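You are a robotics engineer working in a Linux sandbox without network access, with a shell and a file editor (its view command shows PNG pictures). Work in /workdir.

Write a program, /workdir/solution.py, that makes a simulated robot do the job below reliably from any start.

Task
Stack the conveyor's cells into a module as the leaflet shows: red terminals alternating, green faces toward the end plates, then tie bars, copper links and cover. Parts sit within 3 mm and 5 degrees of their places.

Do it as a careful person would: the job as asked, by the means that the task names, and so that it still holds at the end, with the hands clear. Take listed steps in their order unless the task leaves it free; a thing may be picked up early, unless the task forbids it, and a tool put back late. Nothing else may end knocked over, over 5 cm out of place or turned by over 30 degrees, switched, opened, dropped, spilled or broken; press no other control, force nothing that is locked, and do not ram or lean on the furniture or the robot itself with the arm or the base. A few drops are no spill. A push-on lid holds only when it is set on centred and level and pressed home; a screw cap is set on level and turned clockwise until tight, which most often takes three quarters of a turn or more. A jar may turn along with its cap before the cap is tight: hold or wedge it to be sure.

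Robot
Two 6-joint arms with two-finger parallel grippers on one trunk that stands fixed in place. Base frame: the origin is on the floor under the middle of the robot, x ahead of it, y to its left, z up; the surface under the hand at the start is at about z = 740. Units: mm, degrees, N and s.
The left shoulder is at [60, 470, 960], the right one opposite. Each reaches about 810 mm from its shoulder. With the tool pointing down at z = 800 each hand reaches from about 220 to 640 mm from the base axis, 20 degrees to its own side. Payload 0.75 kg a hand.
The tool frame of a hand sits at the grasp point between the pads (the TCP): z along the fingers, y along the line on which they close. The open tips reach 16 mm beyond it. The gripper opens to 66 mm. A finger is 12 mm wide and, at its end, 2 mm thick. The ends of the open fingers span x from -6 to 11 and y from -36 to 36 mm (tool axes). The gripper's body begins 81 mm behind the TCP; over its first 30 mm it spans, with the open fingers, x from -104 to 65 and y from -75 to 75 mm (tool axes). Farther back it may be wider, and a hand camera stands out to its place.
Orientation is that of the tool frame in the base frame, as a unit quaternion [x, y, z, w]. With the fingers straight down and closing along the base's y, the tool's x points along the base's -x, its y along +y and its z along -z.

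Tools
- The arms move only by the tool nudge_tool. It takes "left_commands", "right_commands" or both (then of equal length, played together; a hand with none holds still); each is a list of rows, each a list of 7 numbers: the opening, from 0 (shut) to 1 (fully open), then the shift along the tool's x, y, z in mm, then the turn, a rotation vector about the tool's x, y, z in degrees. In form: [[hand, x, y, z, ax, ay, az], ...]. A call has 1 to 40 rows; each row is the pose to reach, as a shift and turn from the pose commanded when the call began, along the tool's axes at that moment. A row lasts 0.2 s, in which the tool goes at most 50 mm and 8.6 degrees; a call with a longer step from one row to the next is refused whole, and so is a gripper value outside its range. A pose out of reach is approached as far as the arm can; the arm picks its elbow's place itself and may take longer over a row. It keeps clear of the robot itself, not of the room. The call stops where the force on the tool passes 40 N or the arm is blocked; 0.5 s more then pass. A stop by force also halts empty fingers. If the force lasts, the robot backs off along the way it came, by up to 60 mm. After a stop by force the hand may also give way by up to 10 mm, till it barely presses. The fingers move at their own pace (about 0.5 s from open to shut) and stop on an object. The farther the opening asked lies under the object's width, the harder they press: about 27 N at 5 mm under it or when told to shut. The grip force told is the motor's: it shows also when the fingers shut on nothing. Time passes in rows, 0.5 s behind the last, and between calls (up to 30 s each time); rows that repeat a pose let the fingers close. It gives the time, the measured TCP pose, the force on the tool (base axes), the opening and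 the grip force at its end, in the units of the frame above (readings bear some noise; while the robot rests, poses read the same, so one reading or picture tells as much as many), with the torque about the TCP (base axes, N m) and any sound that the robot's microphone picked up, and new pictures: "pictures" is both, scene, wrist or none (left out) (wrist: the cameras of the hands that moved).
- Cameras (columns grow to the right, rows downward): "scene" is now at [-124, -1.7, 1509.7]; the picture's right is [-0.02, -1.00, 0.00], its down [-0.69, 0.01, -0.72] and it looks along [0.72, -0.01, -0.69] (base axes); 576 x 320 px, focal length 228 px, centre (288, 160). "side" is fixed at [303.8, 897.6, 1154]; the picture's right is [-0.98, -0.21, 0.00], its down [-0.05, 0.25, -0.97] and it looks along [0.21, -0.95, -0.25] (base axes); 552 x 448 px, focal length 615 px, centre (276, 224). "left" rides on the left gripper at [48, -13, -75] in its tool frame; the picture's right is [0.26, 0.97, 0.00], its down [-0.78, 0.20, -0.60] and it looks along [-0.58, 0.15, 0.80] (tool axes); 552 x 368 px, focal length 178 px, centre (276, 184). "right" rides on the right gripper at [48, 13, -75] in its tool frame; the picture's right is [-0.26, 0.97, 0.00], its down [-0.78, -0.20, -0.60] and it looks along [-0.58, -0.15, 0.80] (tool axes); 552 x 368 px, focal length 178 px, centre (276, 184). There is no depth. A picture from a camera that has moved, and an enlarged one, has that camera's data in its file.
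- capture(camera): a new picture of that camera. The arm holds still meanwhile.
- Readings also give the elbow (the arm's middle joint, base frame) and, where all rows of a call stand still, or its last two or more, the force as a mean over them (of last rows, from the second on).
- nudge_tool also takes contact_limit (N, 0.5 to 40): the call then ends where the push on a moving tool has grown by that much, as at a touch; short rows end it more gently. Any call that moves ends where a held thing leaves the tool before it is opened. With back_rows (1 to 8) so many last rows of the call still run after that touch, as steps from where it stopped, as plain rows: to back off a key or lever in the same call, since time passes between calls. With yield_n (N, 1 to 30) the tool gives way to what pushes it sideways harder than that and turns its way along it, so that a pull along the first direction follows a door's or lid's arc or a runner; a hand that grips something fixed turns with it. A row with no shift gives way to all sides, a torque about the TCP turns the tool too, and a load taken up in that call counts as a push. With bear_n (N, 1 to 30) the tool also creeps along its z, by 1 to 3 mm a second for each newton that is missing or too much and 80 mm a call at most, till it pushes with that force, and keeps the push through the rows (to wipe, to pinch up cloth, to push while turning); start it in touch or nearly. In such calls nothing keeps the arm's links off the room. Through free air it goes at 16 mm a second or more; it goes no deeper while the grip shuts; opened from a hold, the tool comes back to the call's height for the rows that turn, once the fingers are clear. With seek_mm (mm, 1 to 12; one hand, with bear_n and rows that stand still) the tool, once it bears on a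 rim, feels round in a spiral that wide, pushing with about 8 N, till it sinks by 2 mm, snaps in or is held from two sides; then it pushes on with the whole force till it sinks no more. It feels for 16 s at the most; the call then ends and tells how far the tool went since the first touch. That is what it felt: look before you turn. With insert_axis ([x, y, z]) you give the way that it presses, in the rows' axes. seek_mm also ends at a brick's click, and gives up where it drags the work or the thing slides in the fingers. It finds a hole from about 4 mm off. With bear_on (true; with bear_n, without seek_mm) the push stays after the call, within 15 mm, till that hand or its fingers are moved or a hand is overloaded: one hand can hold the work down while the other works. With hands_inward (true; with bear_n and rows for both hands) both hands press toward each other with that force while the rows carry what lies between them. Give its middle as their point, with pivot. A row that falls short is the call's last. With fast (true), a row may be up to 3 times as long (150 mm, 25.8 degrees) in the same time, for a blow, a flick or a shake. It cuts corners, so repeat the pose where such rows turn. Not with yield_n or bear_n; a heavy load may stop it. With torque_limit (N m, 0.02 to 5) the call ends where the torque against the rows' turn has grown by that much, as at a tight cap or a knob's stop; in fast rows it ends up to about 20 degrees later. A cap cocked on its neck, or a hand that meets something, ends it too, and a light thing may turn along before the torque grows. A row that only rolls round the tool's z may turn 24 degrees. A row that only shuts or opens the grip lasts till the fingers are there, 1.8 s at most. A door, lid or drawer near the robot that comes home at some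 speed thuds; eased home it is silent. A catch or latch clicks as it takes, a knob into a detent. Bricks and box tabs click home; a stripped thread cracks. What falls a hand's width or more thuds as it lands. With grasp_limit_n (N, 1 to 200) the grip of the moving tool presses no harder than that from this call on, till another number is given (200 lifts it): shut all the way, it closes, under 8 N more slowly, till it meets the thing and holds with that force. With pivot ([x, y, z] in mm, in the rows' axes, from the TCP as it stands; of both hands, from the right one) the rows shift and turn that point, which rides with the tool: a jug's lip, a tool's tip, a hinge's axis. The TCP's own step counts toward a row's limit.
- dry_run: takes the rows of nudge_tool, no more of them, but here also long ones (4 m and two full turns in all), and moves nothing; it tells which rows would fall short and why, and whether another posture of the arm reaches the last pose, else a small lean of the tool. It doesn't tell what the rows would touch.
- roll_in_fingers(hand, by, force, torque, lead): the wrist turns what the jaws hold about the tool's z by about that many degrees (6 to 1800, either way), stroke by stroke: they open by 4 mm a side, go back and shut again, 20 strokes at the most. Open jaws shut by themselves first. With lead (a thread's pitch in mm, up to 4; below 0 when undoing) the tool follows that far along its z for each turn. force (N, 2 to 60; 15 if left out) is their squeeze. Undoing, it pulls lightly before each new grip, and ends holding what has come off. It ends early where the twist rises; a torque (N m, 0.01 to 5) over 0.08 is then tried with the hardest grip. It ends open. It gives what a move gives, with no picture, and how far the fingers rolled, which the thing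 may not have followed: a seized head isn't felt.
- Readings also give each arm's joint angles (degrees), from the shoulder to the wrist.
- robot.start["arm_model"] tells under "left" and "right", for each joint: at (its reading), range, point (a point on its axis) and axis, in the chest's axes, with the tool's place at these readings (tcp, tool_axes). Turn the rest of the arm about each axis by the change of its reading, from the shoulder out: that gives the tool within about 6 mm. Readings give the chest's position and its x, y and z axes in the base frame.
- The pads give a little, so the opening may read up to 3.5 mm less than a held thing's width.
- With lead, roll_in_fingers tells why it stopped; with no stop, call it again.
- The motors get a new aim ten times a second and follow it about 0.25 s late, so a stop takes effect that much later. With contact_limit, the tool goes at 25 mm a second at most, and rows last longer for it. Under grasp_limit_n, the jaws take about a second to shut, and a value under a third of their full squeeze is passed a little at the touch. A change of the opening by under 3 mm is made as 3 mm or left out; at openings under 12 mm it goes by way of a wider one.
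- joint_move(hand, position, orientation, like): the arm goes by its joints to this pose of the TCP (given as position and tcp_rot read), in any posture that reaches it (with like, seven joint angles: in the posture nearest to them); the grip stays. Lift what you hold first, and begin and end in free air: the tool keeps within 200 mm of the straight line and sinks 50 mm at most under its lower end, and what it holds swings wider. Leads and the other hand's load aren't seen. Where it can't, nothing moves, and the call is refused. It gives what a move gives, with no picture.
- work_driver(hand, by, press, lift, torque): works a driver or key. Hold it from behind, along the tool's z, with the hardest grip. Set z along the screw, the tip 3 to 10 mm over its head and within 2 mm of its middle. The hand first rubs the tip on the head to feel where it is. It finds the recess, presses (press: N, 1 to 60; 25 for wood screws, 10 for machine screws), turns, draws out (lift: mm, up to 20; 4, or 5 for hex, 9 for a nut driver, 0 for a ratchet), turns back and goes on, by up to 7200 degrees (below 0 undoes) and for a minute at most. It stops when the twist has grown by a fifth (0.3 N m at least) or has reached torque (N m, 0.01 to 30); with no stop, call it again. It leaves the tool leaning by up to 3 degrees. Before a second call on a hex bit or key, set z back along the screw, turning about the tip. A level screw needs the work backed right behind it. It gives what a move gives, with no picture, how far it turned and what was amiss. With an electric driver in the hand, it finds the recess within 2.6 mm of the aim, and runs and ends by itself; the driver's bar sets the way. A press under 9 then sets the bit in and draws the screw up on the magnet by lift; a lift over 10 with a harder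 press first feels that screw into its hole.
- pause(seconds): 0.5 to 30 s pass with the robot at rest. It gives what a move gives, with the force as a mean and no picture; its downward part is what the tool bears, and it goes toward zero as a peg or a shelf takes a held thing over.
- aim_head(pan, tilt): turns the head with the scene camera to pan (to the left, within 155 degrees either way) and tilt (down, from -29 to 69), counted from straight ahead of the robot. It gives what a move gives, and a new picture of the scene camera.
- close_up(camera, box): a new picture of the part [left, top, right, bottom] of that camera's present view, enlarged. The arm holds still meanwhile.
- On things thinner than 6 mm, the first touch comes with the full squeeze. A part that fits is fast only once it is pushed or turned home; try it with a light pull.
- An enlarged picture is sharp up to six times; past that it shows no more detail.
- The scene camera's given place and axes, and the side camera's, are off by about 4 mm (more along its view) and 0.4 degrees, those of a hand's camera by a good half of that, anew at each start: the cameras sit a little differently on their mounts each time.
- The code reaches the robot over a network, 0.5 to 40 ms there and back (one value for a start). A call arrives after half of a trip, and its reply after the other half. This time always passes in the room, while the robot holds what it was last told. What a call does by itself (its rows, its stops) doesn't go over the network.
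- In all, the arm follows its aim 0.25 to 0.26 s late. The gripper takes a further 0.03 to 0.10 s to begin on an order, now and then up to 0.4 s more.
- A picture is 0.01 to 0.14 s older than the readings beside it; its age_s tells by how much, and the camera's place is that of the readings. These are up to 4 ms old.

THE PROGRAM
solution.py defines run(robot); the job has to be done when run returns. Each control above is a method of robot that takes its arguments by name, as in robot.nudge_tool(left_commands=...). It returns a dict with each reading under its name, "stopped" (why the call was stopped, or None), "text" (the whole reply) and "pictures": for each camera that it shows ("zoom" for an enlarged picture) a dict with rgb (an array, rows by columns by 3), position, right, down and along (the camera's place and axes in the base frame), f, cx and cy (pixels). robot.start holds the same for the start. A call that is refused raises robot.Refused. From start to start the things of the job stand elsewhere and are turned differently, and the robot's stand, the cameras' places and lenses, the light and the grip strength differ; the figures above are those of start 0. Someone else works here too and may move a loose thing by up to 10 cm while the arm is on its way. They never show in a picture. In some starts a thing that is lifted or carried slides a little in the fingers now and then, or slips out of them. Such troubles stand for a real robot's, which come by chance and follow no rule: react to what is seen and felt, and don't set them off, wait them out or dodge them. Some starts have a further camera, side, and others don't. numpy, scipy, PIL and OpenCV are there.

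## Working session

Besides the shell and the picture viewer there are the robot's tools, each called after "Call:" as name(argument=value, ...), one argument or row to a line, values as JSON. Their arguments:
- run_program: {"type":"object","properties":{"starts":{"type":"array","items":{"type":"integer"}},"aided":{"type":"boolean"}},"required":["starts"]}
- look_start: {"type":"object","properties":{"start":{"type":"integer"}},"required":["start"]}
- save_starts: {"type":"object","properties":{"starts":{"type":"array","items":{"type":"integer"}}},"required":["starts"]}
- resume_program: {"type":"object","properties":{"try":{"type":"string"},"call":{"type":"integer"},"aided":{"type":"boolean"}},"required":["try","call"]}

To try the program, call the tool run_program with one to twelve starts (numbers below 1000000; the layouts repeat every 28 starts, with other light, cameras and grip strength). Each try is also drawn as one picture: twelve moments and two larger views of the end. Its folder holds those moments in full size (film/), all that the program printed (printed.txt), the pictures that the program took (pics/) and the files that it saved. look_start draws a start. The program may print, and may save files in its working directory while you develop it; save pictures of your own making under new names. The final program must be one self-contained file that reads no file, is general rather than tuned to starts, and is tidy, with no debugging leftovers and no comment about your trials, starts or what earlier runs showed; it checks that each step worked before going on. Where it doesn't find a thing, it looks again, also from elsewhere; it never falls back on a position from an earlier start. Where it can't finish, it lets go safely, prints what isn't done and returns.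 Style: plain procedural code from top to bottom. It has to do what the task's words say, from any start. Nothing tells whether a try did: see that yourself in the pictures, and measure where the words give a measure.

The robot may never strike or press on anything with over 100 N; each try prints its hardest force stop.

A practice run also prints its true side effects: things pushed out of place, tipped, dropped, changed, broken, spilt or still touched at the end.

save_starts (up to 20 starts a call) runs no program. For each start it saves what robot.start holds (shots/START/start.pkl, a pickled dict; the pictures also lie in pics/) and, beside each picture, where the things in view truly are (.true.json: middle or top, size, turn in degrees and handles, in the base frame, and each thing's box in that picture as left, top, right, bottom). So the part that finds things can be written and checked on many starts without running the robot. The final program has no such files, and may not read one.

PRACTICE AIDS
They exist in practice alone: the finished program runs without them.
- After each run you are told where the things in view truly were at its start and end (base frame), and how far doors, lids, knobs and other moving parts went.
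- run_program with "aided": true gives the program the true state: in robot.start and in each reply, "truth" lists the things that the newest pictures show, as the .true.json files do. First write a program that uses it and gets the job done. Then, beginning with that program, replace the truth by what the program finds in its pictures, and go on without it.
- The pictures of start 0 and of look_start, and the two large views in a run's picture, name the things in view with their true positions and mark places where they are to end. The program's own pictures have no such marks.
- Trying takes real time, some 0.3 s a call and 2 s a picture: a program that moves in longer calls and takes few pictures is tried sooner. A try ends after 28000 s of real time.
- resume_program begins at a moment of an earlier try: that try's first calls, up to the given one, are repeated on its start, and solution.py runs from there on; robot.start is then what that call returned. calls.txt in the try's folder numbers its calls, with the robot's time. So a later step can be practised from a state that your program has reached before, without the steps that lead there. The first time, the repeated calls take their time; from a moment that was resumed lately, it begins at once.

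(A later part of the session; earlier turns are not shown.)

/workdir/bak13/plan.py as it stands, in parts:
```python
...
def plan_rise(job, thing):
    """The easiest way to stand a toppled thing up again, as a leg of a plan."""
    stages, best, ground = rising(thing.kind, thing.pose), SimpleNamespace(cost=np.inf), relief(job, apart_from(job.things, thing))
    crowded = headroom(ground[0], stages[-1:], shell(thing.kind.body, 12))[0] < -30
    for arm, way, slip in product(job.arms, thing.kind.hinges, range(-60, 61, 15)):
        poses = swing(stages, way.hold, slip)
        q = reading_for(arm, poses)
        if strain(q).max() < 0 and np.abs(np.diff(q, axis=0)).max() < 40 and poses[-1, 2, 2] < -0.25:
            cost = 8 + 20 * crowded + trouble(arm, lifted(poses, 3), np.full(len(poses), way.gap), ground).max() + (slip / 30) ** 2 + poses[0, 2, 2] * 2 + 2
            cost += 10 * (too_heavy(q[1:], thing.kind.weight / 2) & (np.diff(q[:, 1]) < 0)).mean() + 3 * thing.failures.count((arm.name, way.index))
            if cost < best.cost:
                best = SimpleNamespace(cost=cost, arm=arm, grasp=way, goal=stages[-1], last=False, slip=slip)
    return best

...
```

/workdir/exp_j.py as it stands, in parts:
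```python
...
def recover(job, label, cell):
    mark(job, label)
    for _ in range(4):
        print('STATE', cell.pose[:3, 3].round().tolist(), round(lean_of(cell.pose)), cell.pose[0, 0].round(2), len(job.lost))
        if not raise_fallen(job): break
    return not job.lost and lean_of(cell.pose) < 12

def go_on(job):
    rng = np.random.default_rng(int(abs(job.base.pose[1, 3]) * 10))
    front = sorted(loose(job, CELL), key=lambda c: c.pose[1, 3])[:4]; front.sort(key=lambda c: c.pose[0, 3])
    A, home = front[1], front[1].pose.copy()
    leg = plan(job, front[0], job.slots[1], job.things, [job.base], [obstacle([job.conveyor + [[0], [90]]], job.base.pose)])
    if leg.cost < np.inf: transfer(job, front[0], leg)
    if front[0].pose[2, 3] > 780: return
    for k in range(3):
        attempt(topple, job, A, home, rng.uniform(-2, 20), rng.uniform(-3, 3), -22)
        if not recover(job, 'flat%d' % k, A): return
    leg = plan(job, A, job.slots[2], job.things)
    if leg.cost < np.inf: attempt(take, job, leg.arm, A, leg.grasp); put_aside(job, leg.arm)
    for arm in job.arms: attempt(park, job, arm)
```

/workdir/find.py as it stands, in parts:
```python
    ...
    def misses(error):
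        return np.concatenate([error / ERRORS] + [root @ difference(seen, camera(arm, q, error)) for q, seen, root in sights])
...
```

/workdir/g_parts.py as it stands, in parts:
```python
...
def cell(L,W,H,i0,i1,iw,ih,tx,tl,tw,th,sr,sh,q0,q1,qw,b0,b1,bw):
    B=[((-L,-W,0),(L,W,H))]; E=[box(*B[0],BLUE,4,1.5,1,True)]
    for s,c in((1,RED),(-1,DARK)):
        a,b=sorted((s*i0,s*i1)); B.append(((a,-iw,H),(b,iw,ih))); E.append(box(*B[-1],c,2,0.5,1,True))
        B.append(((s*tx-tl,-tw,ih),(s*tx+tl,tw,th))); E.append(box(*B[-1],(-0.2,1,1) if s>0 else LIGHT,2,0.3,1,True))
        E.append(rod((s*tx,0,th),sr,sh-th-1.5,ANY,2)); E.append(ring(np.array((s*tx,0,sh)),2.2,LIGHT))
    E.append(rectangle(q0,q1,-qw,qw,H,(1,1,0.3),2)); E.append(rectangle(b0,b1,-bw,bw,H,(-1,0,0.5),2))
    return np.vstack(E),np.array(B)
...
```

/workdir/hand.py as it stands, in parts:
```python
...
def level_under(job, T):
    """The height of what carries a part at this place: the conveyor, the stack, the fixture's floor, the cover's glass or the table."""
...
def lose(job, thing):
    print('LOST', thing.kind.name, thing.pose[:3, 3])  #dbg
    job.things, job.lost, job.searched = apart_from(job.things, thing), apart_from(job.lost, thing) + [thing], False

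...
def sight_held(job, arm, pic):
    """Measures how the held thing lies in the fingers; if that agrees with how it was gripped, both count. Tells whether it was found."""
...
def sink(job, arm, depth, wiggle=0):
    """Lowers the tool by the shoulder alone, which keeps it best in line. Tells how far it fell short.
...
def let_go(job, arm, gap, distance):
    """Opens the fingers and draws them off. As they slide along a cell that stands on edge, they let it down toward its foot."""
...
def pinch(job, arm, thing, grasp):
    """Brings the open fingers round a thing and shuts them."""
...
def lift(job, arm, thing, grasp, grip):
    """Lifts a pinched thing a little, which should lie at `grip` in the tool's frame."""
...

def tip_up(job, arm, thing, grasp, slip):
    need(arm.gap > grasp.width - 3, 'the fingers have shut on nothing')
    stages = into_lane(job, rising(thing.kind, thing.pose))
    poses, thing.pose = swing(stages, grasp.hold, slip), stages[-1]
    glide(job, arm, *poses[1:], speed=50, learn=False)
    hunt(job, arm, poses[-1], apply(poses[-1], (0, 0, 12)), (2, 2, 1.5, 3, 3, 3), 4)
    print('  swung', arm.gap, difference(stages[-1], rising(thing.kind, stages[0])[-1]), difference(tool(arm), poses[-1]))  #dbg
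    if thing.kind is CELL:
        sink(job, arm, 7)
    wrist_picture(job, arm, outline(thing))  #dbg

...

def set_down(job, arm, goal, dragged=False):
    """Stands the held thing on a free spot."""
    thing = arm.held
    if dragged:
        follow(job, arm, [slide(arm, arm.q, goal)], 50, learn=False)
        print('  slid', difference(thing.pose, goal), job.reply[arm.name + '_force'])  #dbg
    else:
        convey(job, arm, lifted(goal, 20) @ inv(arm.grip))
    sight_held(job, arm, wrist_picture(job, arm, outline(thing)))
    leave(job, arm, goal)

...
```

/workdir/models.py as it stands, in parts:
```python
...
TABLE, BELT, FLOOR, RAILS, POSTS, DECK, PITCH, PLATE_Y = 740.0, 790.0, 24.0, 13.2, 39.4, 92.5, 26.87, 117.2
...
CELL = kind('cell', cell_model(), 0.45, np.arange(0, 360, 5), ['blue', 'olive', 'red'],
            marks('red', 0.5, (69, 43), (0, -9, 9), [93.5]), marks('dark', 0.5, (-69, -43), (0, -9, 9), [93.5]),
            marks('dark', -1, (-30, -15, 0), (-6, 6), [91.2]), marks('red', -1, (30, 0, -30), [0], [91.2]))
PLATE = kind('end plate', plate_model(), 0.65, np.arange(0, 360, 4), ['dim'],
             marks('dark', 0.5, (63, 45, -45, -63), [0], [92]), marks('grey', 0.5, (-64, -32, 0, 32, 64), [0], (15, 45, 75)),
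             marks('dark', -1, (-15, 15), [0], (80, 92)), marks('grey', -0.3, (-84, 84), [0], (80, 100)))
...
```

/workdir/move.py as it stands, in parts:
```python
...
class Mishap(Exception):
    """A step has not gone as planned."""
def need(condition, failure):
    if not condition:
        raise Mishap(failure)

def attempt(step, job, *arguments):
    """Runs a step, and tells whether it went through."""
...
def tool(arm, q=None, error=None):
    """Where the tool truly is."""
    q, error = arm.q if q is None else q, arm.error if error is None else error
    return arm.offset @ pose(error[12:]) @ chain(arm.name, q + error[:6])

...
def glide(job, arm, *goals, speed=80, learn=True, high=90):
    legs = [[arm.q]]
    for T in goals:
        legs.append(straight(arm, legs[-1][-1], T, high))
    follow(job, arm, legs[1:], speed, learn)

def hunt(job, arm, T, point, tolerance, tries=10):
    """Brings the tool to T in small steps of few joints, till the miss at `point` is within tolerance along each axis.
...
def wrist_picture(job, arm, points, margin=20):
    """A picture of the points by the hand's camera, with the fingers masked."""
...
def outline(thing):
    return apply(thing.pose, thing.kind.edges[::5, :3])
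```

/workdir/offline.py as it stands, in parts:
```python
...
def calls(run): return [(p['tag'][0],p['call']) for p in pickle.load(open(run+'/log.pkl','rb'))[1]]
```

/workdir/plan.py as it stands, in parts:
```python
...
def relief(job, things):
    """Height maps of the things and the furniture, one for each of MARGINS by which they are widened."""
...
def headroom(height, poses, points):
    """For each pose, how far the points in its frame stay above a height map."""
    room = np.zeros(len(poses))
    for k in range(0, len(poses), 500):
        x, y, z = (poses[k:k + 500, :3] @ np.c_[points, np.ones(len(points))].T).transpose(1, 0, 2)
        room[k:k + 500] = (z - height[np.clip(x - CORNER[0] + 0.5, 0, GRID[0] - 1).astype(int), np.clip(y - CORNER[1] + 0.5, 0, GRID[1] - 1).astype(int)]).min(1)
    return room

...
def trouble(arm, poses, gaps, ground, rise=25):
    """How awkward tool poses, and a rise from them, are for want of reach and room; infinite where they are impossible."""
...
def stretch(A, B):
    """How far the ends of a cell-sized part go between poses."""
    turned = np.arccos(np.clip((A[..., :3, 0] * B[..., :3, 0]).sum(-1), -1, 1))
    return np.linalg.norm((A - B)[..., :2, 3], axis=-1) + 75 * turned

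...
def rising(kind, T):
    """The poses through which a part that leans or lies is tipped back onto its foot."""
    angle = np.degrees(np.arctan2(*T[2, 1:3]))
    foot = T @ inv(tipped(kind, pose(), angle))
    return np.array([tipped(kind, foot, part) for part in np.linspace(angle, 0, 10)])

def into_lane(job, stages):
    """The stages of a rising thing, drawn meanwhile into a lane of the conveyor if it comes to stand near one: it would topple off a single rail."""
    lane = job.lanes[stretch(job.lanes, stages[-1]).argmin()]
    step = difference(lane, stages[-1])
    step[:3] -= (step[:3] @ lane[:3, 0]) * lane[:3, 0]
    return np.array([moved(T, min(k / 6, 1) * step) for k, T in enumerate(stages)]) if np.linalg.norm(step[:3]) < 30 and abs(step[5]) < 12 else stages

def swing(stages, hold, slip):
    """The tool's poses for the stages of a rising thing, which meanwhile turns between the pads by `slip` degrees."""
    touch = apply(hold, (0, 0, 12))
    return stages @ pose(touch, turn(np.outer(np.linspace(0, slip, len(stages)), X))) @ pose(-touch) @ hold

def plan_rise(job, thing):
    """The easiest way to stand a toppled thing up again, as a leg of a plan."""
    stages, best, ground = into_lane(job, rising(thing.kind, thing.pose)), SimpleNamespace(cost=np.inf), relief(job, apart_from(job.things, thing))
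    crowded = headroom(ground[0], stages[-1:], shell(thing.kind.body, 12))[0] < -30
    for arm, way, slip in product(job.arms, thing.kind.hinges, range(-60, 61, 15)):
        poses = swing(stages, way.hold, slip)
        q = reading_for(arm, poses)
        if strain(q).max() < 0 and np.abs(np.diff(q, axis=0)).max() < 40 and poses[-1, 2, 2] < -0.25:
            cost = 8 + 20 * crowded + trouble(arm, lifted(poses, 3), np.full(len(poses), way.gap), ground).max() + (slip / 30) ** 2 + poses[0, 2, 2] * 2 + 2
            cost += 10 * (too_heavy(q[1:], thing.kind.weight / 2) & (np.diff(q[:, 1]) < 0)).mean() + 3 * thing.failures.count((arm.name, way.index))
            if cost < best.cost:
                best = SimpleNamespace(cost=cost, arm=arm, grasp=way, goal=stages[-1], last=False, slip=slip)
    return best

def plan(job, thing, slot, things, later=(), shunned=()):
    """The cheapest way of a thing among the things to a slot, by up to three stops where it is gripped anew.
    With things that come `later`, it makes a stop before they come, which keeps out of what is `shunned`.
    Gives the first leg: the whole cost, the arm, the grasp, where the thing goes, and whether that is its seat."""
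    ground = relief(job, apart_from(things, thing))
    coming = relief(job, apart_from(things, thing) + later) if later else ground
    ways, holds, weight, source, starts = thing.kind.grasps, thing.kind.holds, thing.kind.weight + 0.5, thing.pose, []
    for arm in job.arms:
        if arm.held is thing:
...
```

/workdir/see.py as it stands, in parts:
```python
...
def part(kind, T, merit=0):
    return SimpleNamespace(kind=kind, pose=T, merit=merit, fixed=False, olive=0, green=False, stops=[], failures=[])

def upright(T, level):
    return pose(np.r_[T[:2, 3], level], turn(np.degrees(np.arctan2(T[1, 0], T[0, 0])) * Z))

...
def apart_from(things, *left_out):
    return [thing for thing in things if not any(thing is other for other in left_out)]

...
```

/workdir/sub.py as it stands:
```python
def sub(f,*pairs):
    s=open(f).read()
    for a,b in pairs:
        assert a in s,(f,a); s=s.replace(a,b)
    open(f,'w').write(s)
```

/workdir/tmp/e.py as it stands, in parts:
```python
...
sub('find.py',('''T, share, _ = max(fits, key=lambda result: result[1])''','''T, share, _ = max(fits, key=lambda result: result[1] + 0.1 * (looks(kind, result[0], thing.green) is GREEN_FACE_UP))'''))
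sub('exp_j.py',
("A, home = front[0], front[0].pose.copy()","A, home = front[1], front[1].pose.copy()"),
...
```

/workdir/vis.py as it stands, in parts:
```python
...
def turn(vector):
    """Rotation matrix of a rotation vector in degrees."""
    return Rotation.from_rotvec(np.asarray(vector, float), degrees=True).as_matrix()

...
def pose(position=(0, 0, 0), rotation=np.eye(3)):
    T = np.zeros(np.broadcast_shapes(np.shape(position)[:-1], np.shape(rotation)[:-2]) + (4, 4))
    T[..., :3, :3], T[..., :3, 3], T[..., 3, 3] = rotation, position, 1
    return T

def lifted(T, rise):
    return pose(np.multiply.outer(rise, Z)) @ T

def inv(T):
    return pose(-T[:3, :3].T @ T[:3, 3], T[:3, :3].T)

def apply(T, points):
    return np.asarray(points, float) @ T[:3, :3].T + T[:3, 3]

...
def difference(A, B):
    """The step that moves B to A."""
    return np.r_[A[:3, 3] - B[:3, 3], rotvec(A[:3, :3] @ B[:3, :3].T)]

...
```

Call:
run_program(
  starts=[112,141,118,115],
)

```text
start 112: the program ran to its end; ended at 434 s after 187 calls; force stops 0; side effects: none; picture: runs/049_start112/film.png
truly, at the start (base frame, mm): green-faced short cell middle [333.0, 117.0, 842.0], turned -180.0 degrees; short cell middle [405.0, 117.0, 842.0], turned -180.0 degrees; short cell middle [477.0, 117.0, 842.0], turned -180.0 degrees; short cell middle [549.0, 117.0, 842.0], turned -180.0 degrees; short cell middle [333.0, 283.0, 842.0], turned -180.0 degrees; short cell middle [405.0, 283.0, 842.0], turned -180.0 degrees; short cell middle [549.0, 283.0, 842.0], turned -180.0 degrees; green-faced short cell middle [477.0, 283.0, 842.0], turned -180.0 degrees; eared end plate middle [663.0, -214.0, 802.0], turned -12.0 degrees; tie bar middle [412.0,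 -541.0, 745.0], turned -89.0 degrees; eared end plate middle [608.0, -101.0, 802.0], turned 0.0 degrees; tie bar middle [464.0, -539.0, 745.0], turned -84.0 degrees; copper link middle [282.0, -592.0, 745.0], turned 112.0 degrees; copper link middle [360.0, -454.0, 745.0], turned -114.0 degrees; copper link middle [286.0, -519.0, 745.0], turned 72.0 degrees; copper link middle [308.0, -714.0, 745.0], turned -10.0 degrees
truly, at the end (base frame, mm): green-faced short cell middle [453.0, -220.0, 816.0], turned -30.0 degrees; short cell middle [352.0, 120.0, 811.0], turned 45.0 degrees; short cell middle [477.0, 117.0, 842.0], turned -180.0 degrees; short cell middle [549.0, 117.0, 842.0], turned -180.0 degrees; short cell middle [333.0, 283.0, 842.0], turned -180.0 degrees; short cell middle [405.0, 283.0, 842.0], turned -180.0 degrees; short cell middle [549.0, 283.0, 842.0], turned -180.0 degrees; green-faced short cell middle [477.0, 283.0, 842.0], turned -180.0 degrees; eared end plate middle [663.0, -214.0, 802.0], turned -12.0 degrees; tie bar middle [412.0, -541.0, 745.0], turned -89.0 degrees; eared end plate middle [608.0, -101.0, 802.0], turned 0.0 degrees; tie bar middle [464.0, -539.0, 745.0], turned -84.0 degrees; copper link middle [282.0, -592.0, 745.0], turned 112.0 degrees; copper link middle [360.0, -454.0, 745.0], turned -114.0 degrees; copper link middle [286.0, -519.0, 745.0], turned 72.0 degrees; copper link middle [308.0, -714.0, 745.0], turned -10.0 degrees

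start 141: the program ran to its end; ended at 339 s after 144 calls; force stops 0; side effects: none; picture: runs/049_start141/film.png
truly, at the start (base frame, mm): green-faced short cell middle [333.0, 167.0, 842.0], turned -180.0 degrees; short cell middle [405.0, 167.0, 842.0], turned -180.0 degrees; short cell middle [477.0, 167.0, 842.0], turned -180.0 degrees; short cell middle [549.0, 167.0, 842.0], turned -180.0 degrees; short cell middle [333.0, 333.0, 842.0], turned -180.0 degrees; short cell middle [405.0, 333.0, 842.0], turned -180.0 degrees; short cell middle [549.0, 333.0, 842.0], turned -180.0 degrees; green-faced short cell middle [477.0, 333.0, 842.0], turned -180.0 degrees; eared end plate middle [655.0, -165.0, 802.0], turned 0.0 degrees; tie bar middle [400.0, -455.0, 745.0], turned -90.0 degrees; eared end plate middle [590.0, -58.0, 802.0], turned 5.0 degrees; tie bar middle [454.0, -482.0, 745.0], turned -89.0 degrees; copper link middle [297.0, -157.0, 745.0], turned -64.0 degrees; copper link middle [293.0, -403.0, 745.0], turned 97.0 degrees; copper link middle [299.0, -515.0, 745.0], turned -153.0 degrees; copper link middle [350.0, -643.0, 745.0], turned 8.0 degrees
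truly, at the end (base frame, mm): green-faced short cell middle [436.0, -57.0, 816.0], turned -179.0 degrees; short cell middle [350.0, 166.0, 811.0], turned -10.0 degrees; short cell middle [477.0, 167.0, 842.0], turned -180.0 degrees; short cell middle [549.0, 167.0, 842.0], turned -180.0 degrees; short cell middle [333.0, 333.0, 842.0], turned -180.0 degrees; short cell middle [405.0, 333.0, 842.0], turned -180.0 degrees; short cell middle [549.0, 333.0, 842.0], turned -180.0 degrees; green-faced short cell middle [477.0, 333.0, 842.0], turned -180.0 degrees; eared end plate middle [655.0, -165.0, 802.0], turned 0.0 degrees; tie bar middle [400.0, -455.0, 745.0], turned -90.0 degrees; eared end plate middle [590.0, -58.0, 802.0], turned 5.0 degrees; tie bar middle [454.0, -482.0, 745.0], turned -89.0 degrees; copper link middle [297.0, -157.0, 745.0], turned -64.0 degrees; copper link middle [293.0, -403.0, 745.0], turned 97.0 degrees; copper link middle [299.0, -515.0, 745.0], turned -153.0 degrees; copper link middle [350.0, -643.0, 745.0], turned 8.0 degrees

start 118: the program ran to its end; ended at 278 s after 127 calls; force stops 0; side effects: none; picture: runs/049_start118/film.png
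truly, at the start (base frame, mm): green-faced short cell middle [333.0, 217.0, 842.0], turned -180.0 degrees; short cell middle [405.0, 217.0, 842.0], turned -180.0 degrees; short cell middle [477.0, 217.0, 842.0], turned -180.0 degrees; short cell middle [549.0, 217.0, 842.0], turned -180.0 degrees; short cell middle [333.0, 383.0, 842.0], turned -180.0 degrees; short cell middle [405.0, 383.0, 842.0], turned -180.0 degrees; short cell middle [549.0, 383.0, 842.0], turned -180.0 degrees; green-faced short cell middle [477.0, 383.0, 842.0], turned -180.0 degrees; eared end plate middle [667.0, -129.0, 802.0], turned 0.0 degrees; tie bar middle [399.0, -389.0, 745.0], turned -86.0 degrees; eared end plate middle [601.0, -30.0, 802.0], turned 12.0 degrees; tie bar middle [448.0, -402.0, 745.0], turned -87.0 degrees; copper link middle [295.0, -239.0, 745.0], turned -73.0 degrees; copper link middle [305.0, -92.0, 745.0], turned 117.0 degrees; copper link middle [323.0, -411.0, 745.0], turned -76.0 degrees; copper link middle [282.0, -488.0, 745.0], turned -83.0 degrees
truly, at the end (base frame, mm): green-faced short cell middle [435.0, -31.0, 816.0], turned 180.0 degrees; short cell middle [352.0, 217.0, 811.0], turned -177.0 degrees; short cell middle [477.0, 217.0, 842.0], turned -180.0 degrees; short cell middle [549.0, 217.0, 842.0], turned -180.0 degrees; short cell middle [333.0, 383.0, 842.0], turned -180.0 degrees; short cell middle [405.0, 383.0, 842.0], turned -180.0 degrees; short cell middle [549.0, 383.0, 842.0], turned -180.0 degrees; green-faced short cell middle [477.0, 383.0, 842.0], turned -180.0 degrees; eared end plate middle [667.0, -129.0, 802.0], turned 0.0 degrees; tie bar middle [399.0, -389.0, 745.0], turned -86.0 degrees; eared end plate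 middle [601.0, -30.0, 802.0], turned 12.0 degrees; tie bar middle [448.0, -402.0, 745.0], turned -87.0 degrees; copper link middle [295.0, -239.0, 745.0], turned -73.0 degrees; copper link middle [305.0, -92.0, 745.0], turned 117.0 degrees; copper link middle [323.0, -411.0, 745.0], turned -76.0 degrees; copper link middle [282.0, -488.0, 745.0], turned -83.0 degrees

start 115: the program ran to its end; ended at 466 s after 197 calls; force stops 0; side effects: none; picture: runs/049_start115/film.png
truly, at the start (base frame, mm): green-faced short cell middle [333.0, 67.0, 842.0], turned -180.0 degrees; short cell middle [405.0, 67.0, 842.0], turned -180.0 degrees; short cell middle [477.0, 67.0, 842.0], turned -180.0 degrees; short cell middle [549.0, 67.0, 842.0], turned -180.0 degrees; short cell middle [333.0, 233.0, 842.0], turned -180.0 degrees; short cell middle [405.0, 233.0, 842.0], turned -180.0 degrees; short cell middle [549.0, 233.0, 842.0], turned -180.0 degrees; green-faced short cell middle [477.0, 233.0, 842.0], turned -180.0 degrees; eared end plate middle [610.0, -333.0, 802.0], turned 2.0 degrees; tie bar middle [400.0, -555.0, 745.0], turned -90.0 degrees; eared end plate middle [672.0, -174.0, 802.0], turned 12.0 degrees; tie bar middle [458.0, -549.0, 745.0], turned -87.0 degrees; copper link middle [290.0, -400.0, 745.0], turned -9.0 degrees; copper link middle [372.0, -741.0, 745.0], turned 119.0 degrees; copper link middle [347.0, -540.0, 745.0], turned 73.0 degrees; copper link middle [294.0, -700.0, 745.0], turned -56.0 degrees
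truly, at the end (base frame, mm): green-faced short cell middle [453.0, -198.0, 816.0], turned -30.0 degrees; short cell middle [350.0, 69.0, 811.0], turned -166.0 degrees; short cell middle [477.0, 67.0, 842.0], turned -180.0 degrees; short cell middle [549.0, 67.0, 842.0], turned -180.0 degrees; short cell middle [333.0, 233.0, 842.0], turned -180.0 degrees; short cell middle [405.0, 233.0, 842.0], turned -180.0 degrees; short cell middle [549.0, 233.0, 842.0], turned -180.0 degrees; green-faced short cell middle [477.0, 233.0, 842.0], turned -180.0 degrees; eared end plate middle [610.0, -333.0, 802.0], turned 2.0 degrees; tie bar middle [400.0, -555.0, 745.0], turned -90.0 degrees; eared end plate middle [672.0, -174.0, 802.0], turned 12.0 degrees; tie bar middle [458.0, -549.0, 745.0], turned -87.0 degrees; copper link middle [290.0, -400.0, 745.0], turned -9.0 degrees; copper link middle [372.0, -741.0, 745.0], turned 119.0 degrees; copper link middle [347.0, -540.0, 745.0], turned 73.0 degrees; copper link middle [294.0, -700.0, 745.0], turned -56.0 degrees
```

```bash
cd /workdir && for s in 112 141 118 115; do echo "=== $s"; sed -n '/TOPPLE/,$p' runs/049_start$s/out.txt | grep -v "trace\|travel\|hunt\|routes\|  left\|  right\|held\|sight\|STATE\|LOST" | cut -c1-170 | head -40; done; python3 -c "
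from offline import *
print(calls('runs/049_start118')[-22:])"
```

```text
=== 112
TOPPLE 2.682178739800411 15.635142493911783 1.3994431410914672 -22
  gap 26.2 31.3 [ 0.16 -0.2  -0.52  0.42  0.3   0.23]
FOUND cell [397.26 115.99 810.96] 90 [-14.73   0.19  -8.04   0.79 -89.78   0.47]
== flat0 call 101 t 159 wall 251 cpu 38 {'joint_move': 8, 'aim_head': 2, 'close_up': 42, 'nudge_tool': 157}
PLAN RISE l c10 h-44 slip -30 cell [397.26 115.99 810.96]
  gap 6.7 [-0.88 -0.17 -0.15  0.5   0.02  0.06]
  swung 6.7 [-11.34   0.11  -7.87  -0.15  -0.    -1.34] [ 2.68  2.81  8.65 -0.25  0.52  0.74]
  sink 7 0.2
FOUND cell [394.72 117.85 810.88] 90 [ -1.64   2.14  20.88   0.03 -89.75   1.52]
PLAN RISE l c10 h-44 slip -30 cell [394.72 117.85 810.88]
  gap 6.7 [-1.33  0.27  0.12  0.09  0.43 -0.27]
  swung 6.7 [-9.31  0.09 -7.63  0.1   0.   -1.43] [ 2.83  2.71  8.51 -0.4   0.15  0.32]
  sink 7 0.1
FOUND cell [290.84 110.74 807.99] 47 [-105.53   -6.44   17.99  -66.62   11.41 -155.24]
PLAN RISE l c8 h-5 slip 0 cell [290.84 110.74 807.99]
carry: the cell is no longer there
FAILED
FOUND cell [286.76 110.54 816.08] 44 [ -4.08  -0.2    8.1  128.02  -9.74 126.14]
PLAN RISE l c8 h-59 slip 0 cell [286.76 110.54 816.08]
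carry: the cell is no longer there
FAILED
FOUND cell [278.73 108.92 831.44] 79 [ -8.03  -1.62  15.36 -13.36  35.44  -4.13]
== end call 187 t 434 wall 669 cpu 151 {'joint_move': 10, 'aim_head': 2, 'close_up': 72, 'nudge_tool': 429}
=== 141
TOPPLE 2.682178739800411 10.862635335628987 0.02229218369786201 -22
  gap 26.2 23.4 [-0.42  0.92  0.62 -0.14 -0.23 -0.21]
FOUND cell [398.8  155.01 810.99] 90 [-12.52  -1.61  -8.01  -0.77 -89.96   0.41]
== flat0 call 86 t 169 wall 268 cpu 49 {'joint_move': 8, 'aim_head': 2, 'close_up': 34, 'nudge_tool': 169}
PLAN RISE l c10 h-44 slip -30 cell [398.8  155.01 810.99]
  gap 6.8 [-0.88 -0.11  0.47 -0.17  0.74 -0.35]
  swung 6.5 [-9.47  0.11 -7.47 -0.54  0.   -0.34] [ 0.05 -0.75  7.54 -0.28  0.86 -0.03]
  sink 7 0.4
FOUND cell [398.89 154.13 811.34] 90 [ -1.56  -1.36  21.34  -0.82 -89.71   0.76]
PLAN RISE l c10 h-44 slip -30 cell [398.89 154.13 811.34]
  gap 6.8 [-0.91 -0.39 -0.38  0.    0.4  -0.19]
  swung 6.8 [-9.88  0.12 -7.15 -0.63  0.   -0.71] [-0.61  1.52  7.76 -0.14  1.35  0.02]
  sink 7 0.3
FOUND cell [295.44 150.48 805.85] 52 [-105.     -4.93   15.85    0.39   51.73    0.45]
PLAN RISE l c8 h-18 slip 0 cell [295.44 150.48 805.85]
carry: the cell is no longer there
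FAILED
FOUND cell [307.97 149.63 825.69] 70 [ 12.53  -0.85  19.84 148.92  -2.77  83.01]
PLAN RISE l c8 h-44 slip 0 cell [307.97 149.63 825.69]
carry: the cell is no longer there
FAILED
FOUND cell [289.26 149.19 818.17] 49 [ -18.71   -0.45   -7.52 -117.97    1.96  -72.46]
== end call 144 t 339 wall 527 cpu 119 {'joint_move': 8, 'aim_head': 2, 'close_up': 53, 'nudge_tool': 339}
=== 118
TOPPLE 2.682178739800411 12.760974266792473 -1.1537989485679514 -22
  gap 26.1 25.1 [-0.15  0.39  0.66 -0.33 -0.26  0.09]
FOUND cell [404.12 215.28 810.82] 90 [-13.34   0.47  -8.18  -0.99 -89.85   0.66]
== flat0 call 81 t 146 wall 222 cpu 34 {'joint_move': 8, 'aim_head': 2, 'close_up': 34, 'nudge_tool': 139}
PLAN RISE l c10 h-24 slip -30 cell [404.12 215.28 810.82]
  gap 6.6 [ 1.11  0.12  0.54  0.61 -0.52  0.24]
  swung 6.6 [-11.45  -0.03  -8.08   0.06  -0.     0.71] [-0.87  0.37  3.1  -0.46 -0.45  0.42]
  sink 7 0.2
FOUND cell [403.2  214.79 810.86] 90 [ -1.5    1.61  20.86  -0.42 -90.2   -0.42]
PLAN RISE l c10 h-24 slip -30 cell [403.2  214.79 810.86]
  gap 6.6 [-0.08 -0.01 -0.41  0.19 -0.13 -0.31]
  swung 6.6 [-10.34  -0.03  -8.05   0.02  -0.     0.96] [-0.52  0.04  3.35  0.05  0.73  0.02]
  sink 7 0.4
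FOUND cell [312.25 215.43 811.24] 90 [-92.45   2.47  21.24 127.15  -1.01 126.97]
== end call 127 t 278 wall 408 cpu 79 {'joint_move': 8, 'aim_head': 2, 'close_up': 47, 'nudge_tool': 267}
=== 115
TOPPLE 2.682178739800411 1.6069436841942895 1.017239854788146 -22
  gap 26.2 32.7 [ 0.89  1.11  0.71  0.62 -0.37  0.18]
FOUND cell [404.44  65.98 810.88] 89 [ -1.12  -3.04  -8.12   0.45 -89.23  -0.02]
== flat0 call 109 t 172 wall 267 cpu 42 {'joint_move': 8, 'aim_head': 2, 'close_up': 42, 'nudge_tool': 167}
PLAN RISE l c10 h-66 slip -30 cell [404.44  65.98 810.88]
  gap 6.5 [-0.28 -0.34  0.34 -0.43  1.2  -0.08]
  swung 6.5 [-13.35   0.1   -8.75  -0.15   0.    -0.52] [ 2.81  3.59  7.07 -0.35 -0.03  0.57]
  sink 7 0.3
FOUND cell [401.85  67.87 811.18] 90 [ -2.08   3.59  21.18   0.57 -90.2    1.36]
PLAN RISE l c10 h-66 slip -30 cell [401.85  67.87 811.18]
  gap 6.5 [-0.16 -0.17 -0.46 -0.03  0.41  0.21]
  swung 6.5 [-10.64   0.08  -8.69  -0.02  -0.    -1.62] [ 3.1   4.08  6.97  0.38  0.71 -0.28]
  sink 7 0.2
FOUND cell [297.37  62.38 808.09] 54 [-106.57   -4.23   18.09    0.67   53.96    1.54]
PLAN RISE l c8 h-60 slip 0 cell [297.37  62.38 808.09]
carry: the cell is no longer there
FAILED
FOUND cell [317.97  66.56 820.36] 85 [ 18.57  -3.09   8.45 158.79  -5.18  60.9 ]
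== end call 197 t 466 wall 695 cpu 157 {'joint_move': 9, 'aim_head': 2, 'close_up': 70, 'nudge_tool': 449}
[('l', 60), ('l', 66), ('l', 72), ('s', 78), ('s', 79), ('s', 80), ('s', 81), ('l', 83), ('l', 85), ('l', 96), ('s', 100), ('s', 101), ('s', 102), ('s', 103), ('l', 105), ('l', 107), ('l', 118), ('s', 122), ('s', 123), ('s', 124), ('s', 125), ('l', 127)]
```

```bash
cd /workdir; PYTHONPATH=. python3 - <<'E'
from sub import sub
s=open('plan.py').read()
a=s.index('def into_lane('); b=s.index('def swing(')
s=s[:a]+s[b:]; open('plan.py','w').write(s)
sub('plan.py',("into_lane(job, rising(thing.kind, thing.pose)), Simple","rising(thing.kind, thing.pose), Simple"),
("def plan(job, thing, slot, things",'''def athwart(job, arm):
    """Where a cell that is pinched at one end best stands across the conveyor's rails, when it is swung about its other end."""
    T, hold, ground = upright(arm.held.pose, BELT + 8), inv(arm.grip), relief(job, apart_from(job.things, arm.held))
    end, choices = np.sign(hold[0, 3]) * X, []
    for side in (-1, 1):
        stands = T @ pose(-74 * end, turn(np.outer(np.arange(0, 30, 2), side * Z))) @ pose(74 * end)
        free = headroom(ground[1], stands, np.outer(np.arange(0, 75, 10), end) + 13 * side * np.cross(Z, end)) > -8
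        free &= trouble(arm, stands @ hold, np.full(len(stands), arm.grasp.gap), ground, 8) < np.inf
        choices += [T, *stands[np.logical_and.accumulate(free)]]
    local, (near, far) = inv(job.base.pose) @ choices, job.conveyor[:, 0] + (48, -48)
    overhang = np.abs(local[:, 0, 3] - local[:, 0, 3].clip(near, far))
    return choices[np.argmax(np.minimum(np.abs(local[:, 0, 0]), 0.26) - overhang / 50 - stretch(np.array(choices), T) / 1000)]

def plan(job, thing, slot, things'''))
s=open('hand.py').read()
a=s.index('def tip_up('); b=s.index('def set_down(')
s=s[:a]+'''def steady(job, arm, cell, grasp):
    """Brings a cell that is pinched by a stud to stand upright between two rails of the conveyor or across them, since it topples off a single one."""
    arm.held, arm.grasp = cell, grasp
    arm.grip = arm.gripped = inv(tool(arm)) @ cell.pose
    for _ in range(5):
        sink(job, arm, 9)
        need(sight_held(job, arm, wrist_picture(job, arm, outline(cell))), 'the cell is not seen in the fingers')
        in_lane = cell.pose[2, 3] < BELT + 3
        leaning = abs(cell.pose[2, 1]) > (0.2 if in_lane else 0.08)
        goal = rising(CELL, cell.pose)[-1] if leaning else athwart(job, arm)
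        print('  steady', cell.pose[:3, 3], cell.pose[2, :2], cell.pose[0, 0], difference(goal, cell.pose), arm.gap)  #dbg
        if not leaning and (in_lane or stretch(goal, cell.pose) < 10):
            break
        glide(job, arm, lifted(tool(arm), 4), *lifted(goal, (4, 0)) @ inv(arm.grip), speed=40, learn=False)

def tip_up(job, arm, thing, grasp, slip):
    if arm.gap < grasp.width - 3:
        job.misses.append(part(thing.kind, thing.pose))
        raise Mishap('the fingers have shut on nothing')
    stages = rising(thing.kind, thing.pose)
    poses, thing.pose = swing(stages, grasp.hold, slip), stages[-1]
    glide(job, arm, *poses[1:], speed=50, learn=False)
    hunt(job, arm, poses[-1], apply(poses[-1], (0, 0, 12)), (2, 2, 1.5, 3, 3, 3), 4)
    print('  swung', arm.gap)  #dbg
    if thing.kind is CELL and level_under(job, thing.pose) == BELT:
        steady(job, arm, thing, grasp)

def stand_up(job, arm, thing, grasp, slip):
    """Tips a toppled thing back onto its foot. A plate is then lifted by its lug; a cell is left to be looked for."""
    pinch(job, arm, thing, grasp)
    print('  gap', arm.gap, difference(tool(arm), thing.pose @ grasp.hold))  #dbg
    if attempt(tip_up, job, arm, thing, grasp, slip) and thing.kind is PLATE:
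        lift(job, arm, thing, grasp, inv(tool(arm)) @ thing.pose)
    else:
        thing.failures.append((arm.name, grasp.index))
        arm.held = None
        lose(job, thing)
        let_go(job, arm, grasp.gap, 30)

'''+s[b:]; open('hand.py','w').write(s)
sub('exp_j.py',("for _ in range(4):\n        print('STATE'","cell.failures = []\n    for _ in range(4):\n        print('STATE'"),("for k in range(3):\n        attempt(topple","for k in range(2):\n        attempt(topple"))
E
grep -n "failures" *.py | grep -v "^a[0-9]\|^exp\|^solution\|^sim" | cut -c1-200; python3 build.py vis.py models.py arm.py see.py move.py plan.py hand.py find.py job.py exp_j.py; python3 lint.py
```

```text
dry.py:11:        t.failures=[]; t.moved=False; t.green=bool(t.green)
e1.py:2:sub('see.py', ("fixed=False, moved=False, olive=0, green=False, failures=[])", "fixed=False, olive=0, green=False, stops=[], failures=[])"))
e1.py:105: ("    make_room(job, arm)\n    if leg.grasp.index < 0:", "    if lean_of(thing.pose) > 12:\n        review(job, thing, VIEWS[len(thing.failures) % 3])\n    make_room(job, arm)\n    if leg.g
hand.py:229:        thing.failures.append((arm.name, grasp.index))
job.py:50:    need(at_home(thing) or thing.kind is CELL or len(thing.failures) > 1 or plan(job, thing, slot, job.things).cost > 15,
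job.py:58:        review(job, thing, VIEWS[len(thing.failures) % 3])
job.py:89:        thing.failures.append((leg.arm.name, leg.grasp.index))
job.py:159:        if not thing.fixed and abs(thing.pose[2, 1]) > 0.2 and len(thing.failures) < 6 and (leg := plan_rise(job, thing)).cost < np.inf:
plan.py:282:            cost += 10 * (too_heavy(q[1:], thing.kind.weight / 2) & (np.diff(q[:, 1]) < 0)).mean() + 3 * thing.failures.count((arm.name, way.index))
plan.py:315:        costs += [4 + way.cost + 2 * thing.failures.count((arm.name, way.index)) for way in ways]
see.py:62:    return SimpleNamespace(kind=kind, pose=T, merit=merit, fixed=False, olive=0, green=False, stops=[], failures=[])
undefined ROBOT in persistent_load
undefined ROBOT in mark
undefined ROBOT in keep
undefined ROBOT in run
unused []
unused local persistent_id {'s'}
unused local persistent_load {'s'}
```

Call:
run_program(
  starts=[112,141,118,115],
)

```text
start 112: the program ran to its end; ended at 318 s after 168 calls; force stops 0; side effects: none; picture: runs/050_start112/film.png
truly, at the start (base frame, mm): green-faced short cell middle [333.0, 117.0, 842.0], turned -180.0 degrees; short cell middle [405.0, 117.0, 842.0], turned -180.0 degrees; short cell middle [477.0, 117.0, 842.0], turned -180.0 degrees; short cell middle [549.0, 117.0, 842.0], turned -180.0 degrees; short cell middle [333.0, 283.0, 842.0], turned -180.0 degrees; short cell middle [405.0, 283.0, 842.0], turned -180.0 degrees; short cell middle [549.0, 283.0, 842.0], turned -180.0 degrees; green-faced short cell middle [477.0, 283.0, 842.0], turned -180.0 degrees; eared end plate middle [663.0, -214.0, 802.0], turned -12.0 degrees; tie bar middle [412.0, -541.0, 745.0], turned -89.0 degrees; eared end plate middle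 [608.0, -101.0, 802.0], turned 0.0 degrees; tie bar middle [464.0, -539.0, 745.0], turned -84.0 degrees; copper link middle [282.0, -592.0, 745.0], turned 112.0 degrees; copper link middle [360.0, -454.0, 745.0], turned -114.0 degrees; copper link middle [286.0, -519.0, 745.0], turned 72.0 degrees; copper link middle [308.0, -714.0, 745.0], turned -10.0 degrees
truly, at the end (base frame, mm): green-faced short cell middle [453.0, -159.0, 816.0], turned 0.0 degrees; short cell middle [432.0, 125.0, 850.0], turned 166.0 degrees; short cell middle [477.0, 117.0, 842.0], turned -180.0 degrees; short cell middle [549.0, 117.0, 842.0], turned -180.0 degrees; short cell middle [333.0, 283.0, 842.0], turned -180.0 degrees; short cell middle [405.0, 283.0, 842.0], turned -180.0 degrees; short cell middle [549.0, 283.0, 842.0], turned -180.0 degrees; green-faced short cell middle [477.0, 283.0, 842.0], turned -180.0 degrees; eared end plate middle [663.0, -214.0, 802.0], turned -12.0 degrees; tie bar middle [412.0, -541.0, 745.0], turned -89.0 degrees; eared end plate middle [608.0, -101.0, 802.0], turned 0.0 degrees; tie bar middle [464.0, -539.0, 745.0], turned -84.0 degrees; copper link middle [282.0, -592.0, 745.0], turned 112.0 degrees; copper link middle [360.0, -454.0, 745.0], turned -114.0 degrees; copper link middle [286.0, -519.0, 745.0], turned 72.0 degrees; copper link middle [308.0, -714.0, 745.0], turned -10.0 degrees

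start 141: the program ran to its end; ended at 416 s after 193 calls; force stops 0; side effects: none; picture: runs/050_start141/film.png
truly, at the start (base frame, mm): green-faced short cell middle [333.0, 167.0, 842.0], turned -180.0 degrees; short cell middle [405.0, 167.0, 842.0], turned -180.0 degrees; short cell middle [477.0, 167.0, 842.0], turned -180.0 degrees; short cell middle [549.0, 167.0, 842.0], turned -180.0 degrees; short cell middle [333.0, 333.0, 842.0], turned -180.0 degrees; short cell middle [405.0, 333.0, 842.0], turned -180.0 degrees; short cell middle [549.0, 333.0, 842.0], turned -180.0 degrees; green-faced short cell middle [477.0, 333.0, 842.0], turned -180.0 degrees; eared end plate middle [655.0, -165.0, 802.0], turned 0.0 degrees; tie bar middle [400.0, -455.0, 745.0], turned -90.0 degrees; eared end plate middle [590.0, -58.0, 802.0], turned 5.0 degrees; tie bar middle [454.0, -482.0, 745.0], turned -89.0 degrees; copper link middle [297.0, -157.0, 745.0], turned -64.0 degrees; copper link middle [293.0, -403.0, 745.0], turned 97.0 degrees; copper link middle [299.0, -515.0, 745.0], turned -153.0 degrees; copper link middle [350.0, -643.0, 745.0], turned 8.0 degrees
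truly, at the end (base frame, mm): green-faced short cell middle [436.0, -55.0, 816.0], turned -180.0 degrees; short cell middle [334.0, 167.0, 842.0], turned -180.0 degrees; short cell middle [477.0, 167.0, 842.0], turned -180.0 degrees; short cell middle [549.0, 167.0, 842.0], turned -180.0 degrees; short cell middle [333.0, 333.0, 842.0], turned -180.0 degrees; short cell middle [405.0, 333.0, 842.0], turned -180.0 degrees; short cell middle [549.0, 333.0, 842.0], turned -180.0 degrees; green-faced short cell middle [477.0, 333.0, 842.0], turned -180.0 degrees; eared end plate middle [655.0, -165.0, 802.0], turned 0.0 degrees; tie bar middle [400.0, -455.0, 745.0], turned -90.0 degrees; eared end plate middle [590.0, -58.0, 802.0], turned 5.0 degrees; tie bar middle [454.0, -482.0, 745.0], turned -89.0 degrees; copper link middle [297.0, -157.0, 745.0], turned -64.0 degrees; copper link middle [293.0, -403.0, 745.0], turned 97.0 degrees; copper link middle [299.0, -515.0, 745.0], turned -153.0 degrees; copper link middle [350.0, -643.0, 745.0], turned 8.0 degrees

start 118: the program ran to its end; ended at 307 s after 154 calls; force stops 0; side effects: none; picture: runs/050_start118/film.png
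truly, at the start (base frame, mm): green-faced short cell middle [333.0, 217.0, 842.0], turned -180.0 degrees; short cell middle [405.0, 217.0, 842.0], turned -180.0 degrees; short cell middle [477.0, 217.0, 842.0], turned -180.0 degrees; short cell middle [549.0, 217.0, 842.0], turned -180.0 degrees; short cell middle [333.0, 383.0, 842.0], turned -180.0 degrees; short cell middle [405.0, 383.0, 842.0], turned -180.0 degrees; short cell middle [549.0, 383.0, 842.0], turned -180.0 degrees; green-faced short cell middle [477.0, 383.0, 842.0], turned -180.0 degrees; eared end plate middle [667.0, -129.0, 802.0], turned 0.0 degrees; tie bar middle [399.0, -389.0, 745.0], turned -86.0 degrees; eared end plate middle [601.0, -30.0, 802.0], turned 12.0 degrees; tie bar middle [448.0, -402.0, 745.0], turned -87.0 degrees; copper link middle [295.0, -239.0, 745.0], turned -73.0 degrees; copper link middle [305.0, -92.0, 745.0], turned 117.0 degrees; copper link middle [323.0, -411.0, 745.0], turned -76.0 degrees; copper link middle [282.0, -488.0, 745.0], turned -83.0 degrees
truly, at the end (base frame, mm): green-faced short cell middle [437.0, -33.0, 816.0], turned -180.0 degrees; short cell middle [406.0, 225.0, 842.0], turned -179.0 degrees; short cell middle [477.0, 217.0, 842.0], turned -180.0 degrees; short cell middle [549.0, 217.0, 842.0], turned -180.0 degrees; short cell middle [333.0, 383.0, 842.0], turned -180.0 degrees; short cell middle [405.0, 383.0, 842.0], turned -180.0 degrees; short cell middle [549.0, 383.0, 842.0], turned -180.0 degrees; green-faced short cell middle [477.0, 383.0, 842.0], turned -180.0 degrees; eared end plate middle [667.0, -129.0, 802.0], turned 0.0 degrees; tie bar middle [399.0, -389.0, 745.0], turned -86.0 degrees; eared end plate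 middle [601.0, -30.0, 802.0], turned 12.0 degrees; tie bar middle [448.0, -402.0, 745.0], turned -87.0 degrees; copper link middle [295.0, -239.0, 745.0], turned -73.0 degrees; copper link middle [305.0, -92.0, 745.0], turned 117.0 degrees; copper link middle [323.0, -411.0, 745.0], turned -76.0 degrees; copper link middle [282.0, -488.0, 745.0], turned -83.0 degrees

start 115: the program ran to its end; ended at 287 s after 160 calls; force stops 0; side effects: none; picture: runs/050_start115/film.png
truly, at the start (base frame, mm): green-faced short cell middle [333.0, 67.0, 842.0], turned -180.0 degrees; short cell middle [405.0, 67.0, 842.0], turned -180.0 degrees; short cell middle [477.0, 67.0, 842.0], turned -180.0 degrees; short cell middle [549.0, 67.0, 842.0], turned -180.0 degrees; short cell middle [333.0, 233.0, 842.0], turned -180.0 degrees; short cell middle [405.0, 233.0, 842.0], turned -180.0 degrees; short cell middle [549.0, 233.0, 842.0], turned -180.0 degrees; green-faced short cell middle [477.0, 233.0, 842.0], turned -180.0 degrees; eared end plate middle [610.0, -333.0, 802.0], turned 2.0 degrees; tie bar middle [400.0, -555.0, 745.0], turned -90.0 degrees; eared end plate middle [672.0, -174.0, 802.0], turned 12.0 degrees; tie bar middle [458.0, -549.0, 745.0], turned -87.0 degrees; copper link middle [290.0, -400.0, 745.0], turned -9.0 degrees; copper link middle [372.0, -741.0, 745.0], turned 119.0 degrees; copper link middle [347.0, -540.0, 745.0], turned 73.0 degrees; copper link middle [294.0, -700.0, 745.0], turned -56.0 degrees
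truly, at the end (base frame, mm): green-faced short cell middle [455.0, -197.0, 816.0], turned -30.0 degrees; short cell middle [426.0, 69.0, 850.0], turned 168.0 degrees; short cell middle [477.0, 67.0, 842.0], turned -180.0 degrees; short cell middle [549.0, 67.0, 842.0], turned -180.0 degrees; short cell middle [333.0, 233.0, 842.0], turned -180.0 degrees; short cell middle [405.0, 233.0, 842.0], turned -180.0 degrees; short cell middle [549.0, 233.0, 842.0], turned -180.0 degrees; green-faced short cell middle [477.0, 233.0, 842.0], turned -180.0 degrees; eared end plate middle [610.0, -333.0, 802.0], turned 2.0 degrees; tie bar middle [400.0, -555.0, 745.0], turned -90.0 degrees; eared end plate middle [672.0, -174.0, 802.0], turned 12.0 degrees; tie bar middle [458.0, -549.0, 745.0], turned -87.0 degrees; copper link middle [290.0, -400.0, 745.0], turned -9.0 degrees; copper link middle [372.0, -741.0, 745.0], turned 119.0 degrees; copper link middle [347.0, -540.0, 745.0], turned 73.0 degrees; copper link middle [294.0, -700.0, 745.0], turned -56.0 degrees
```

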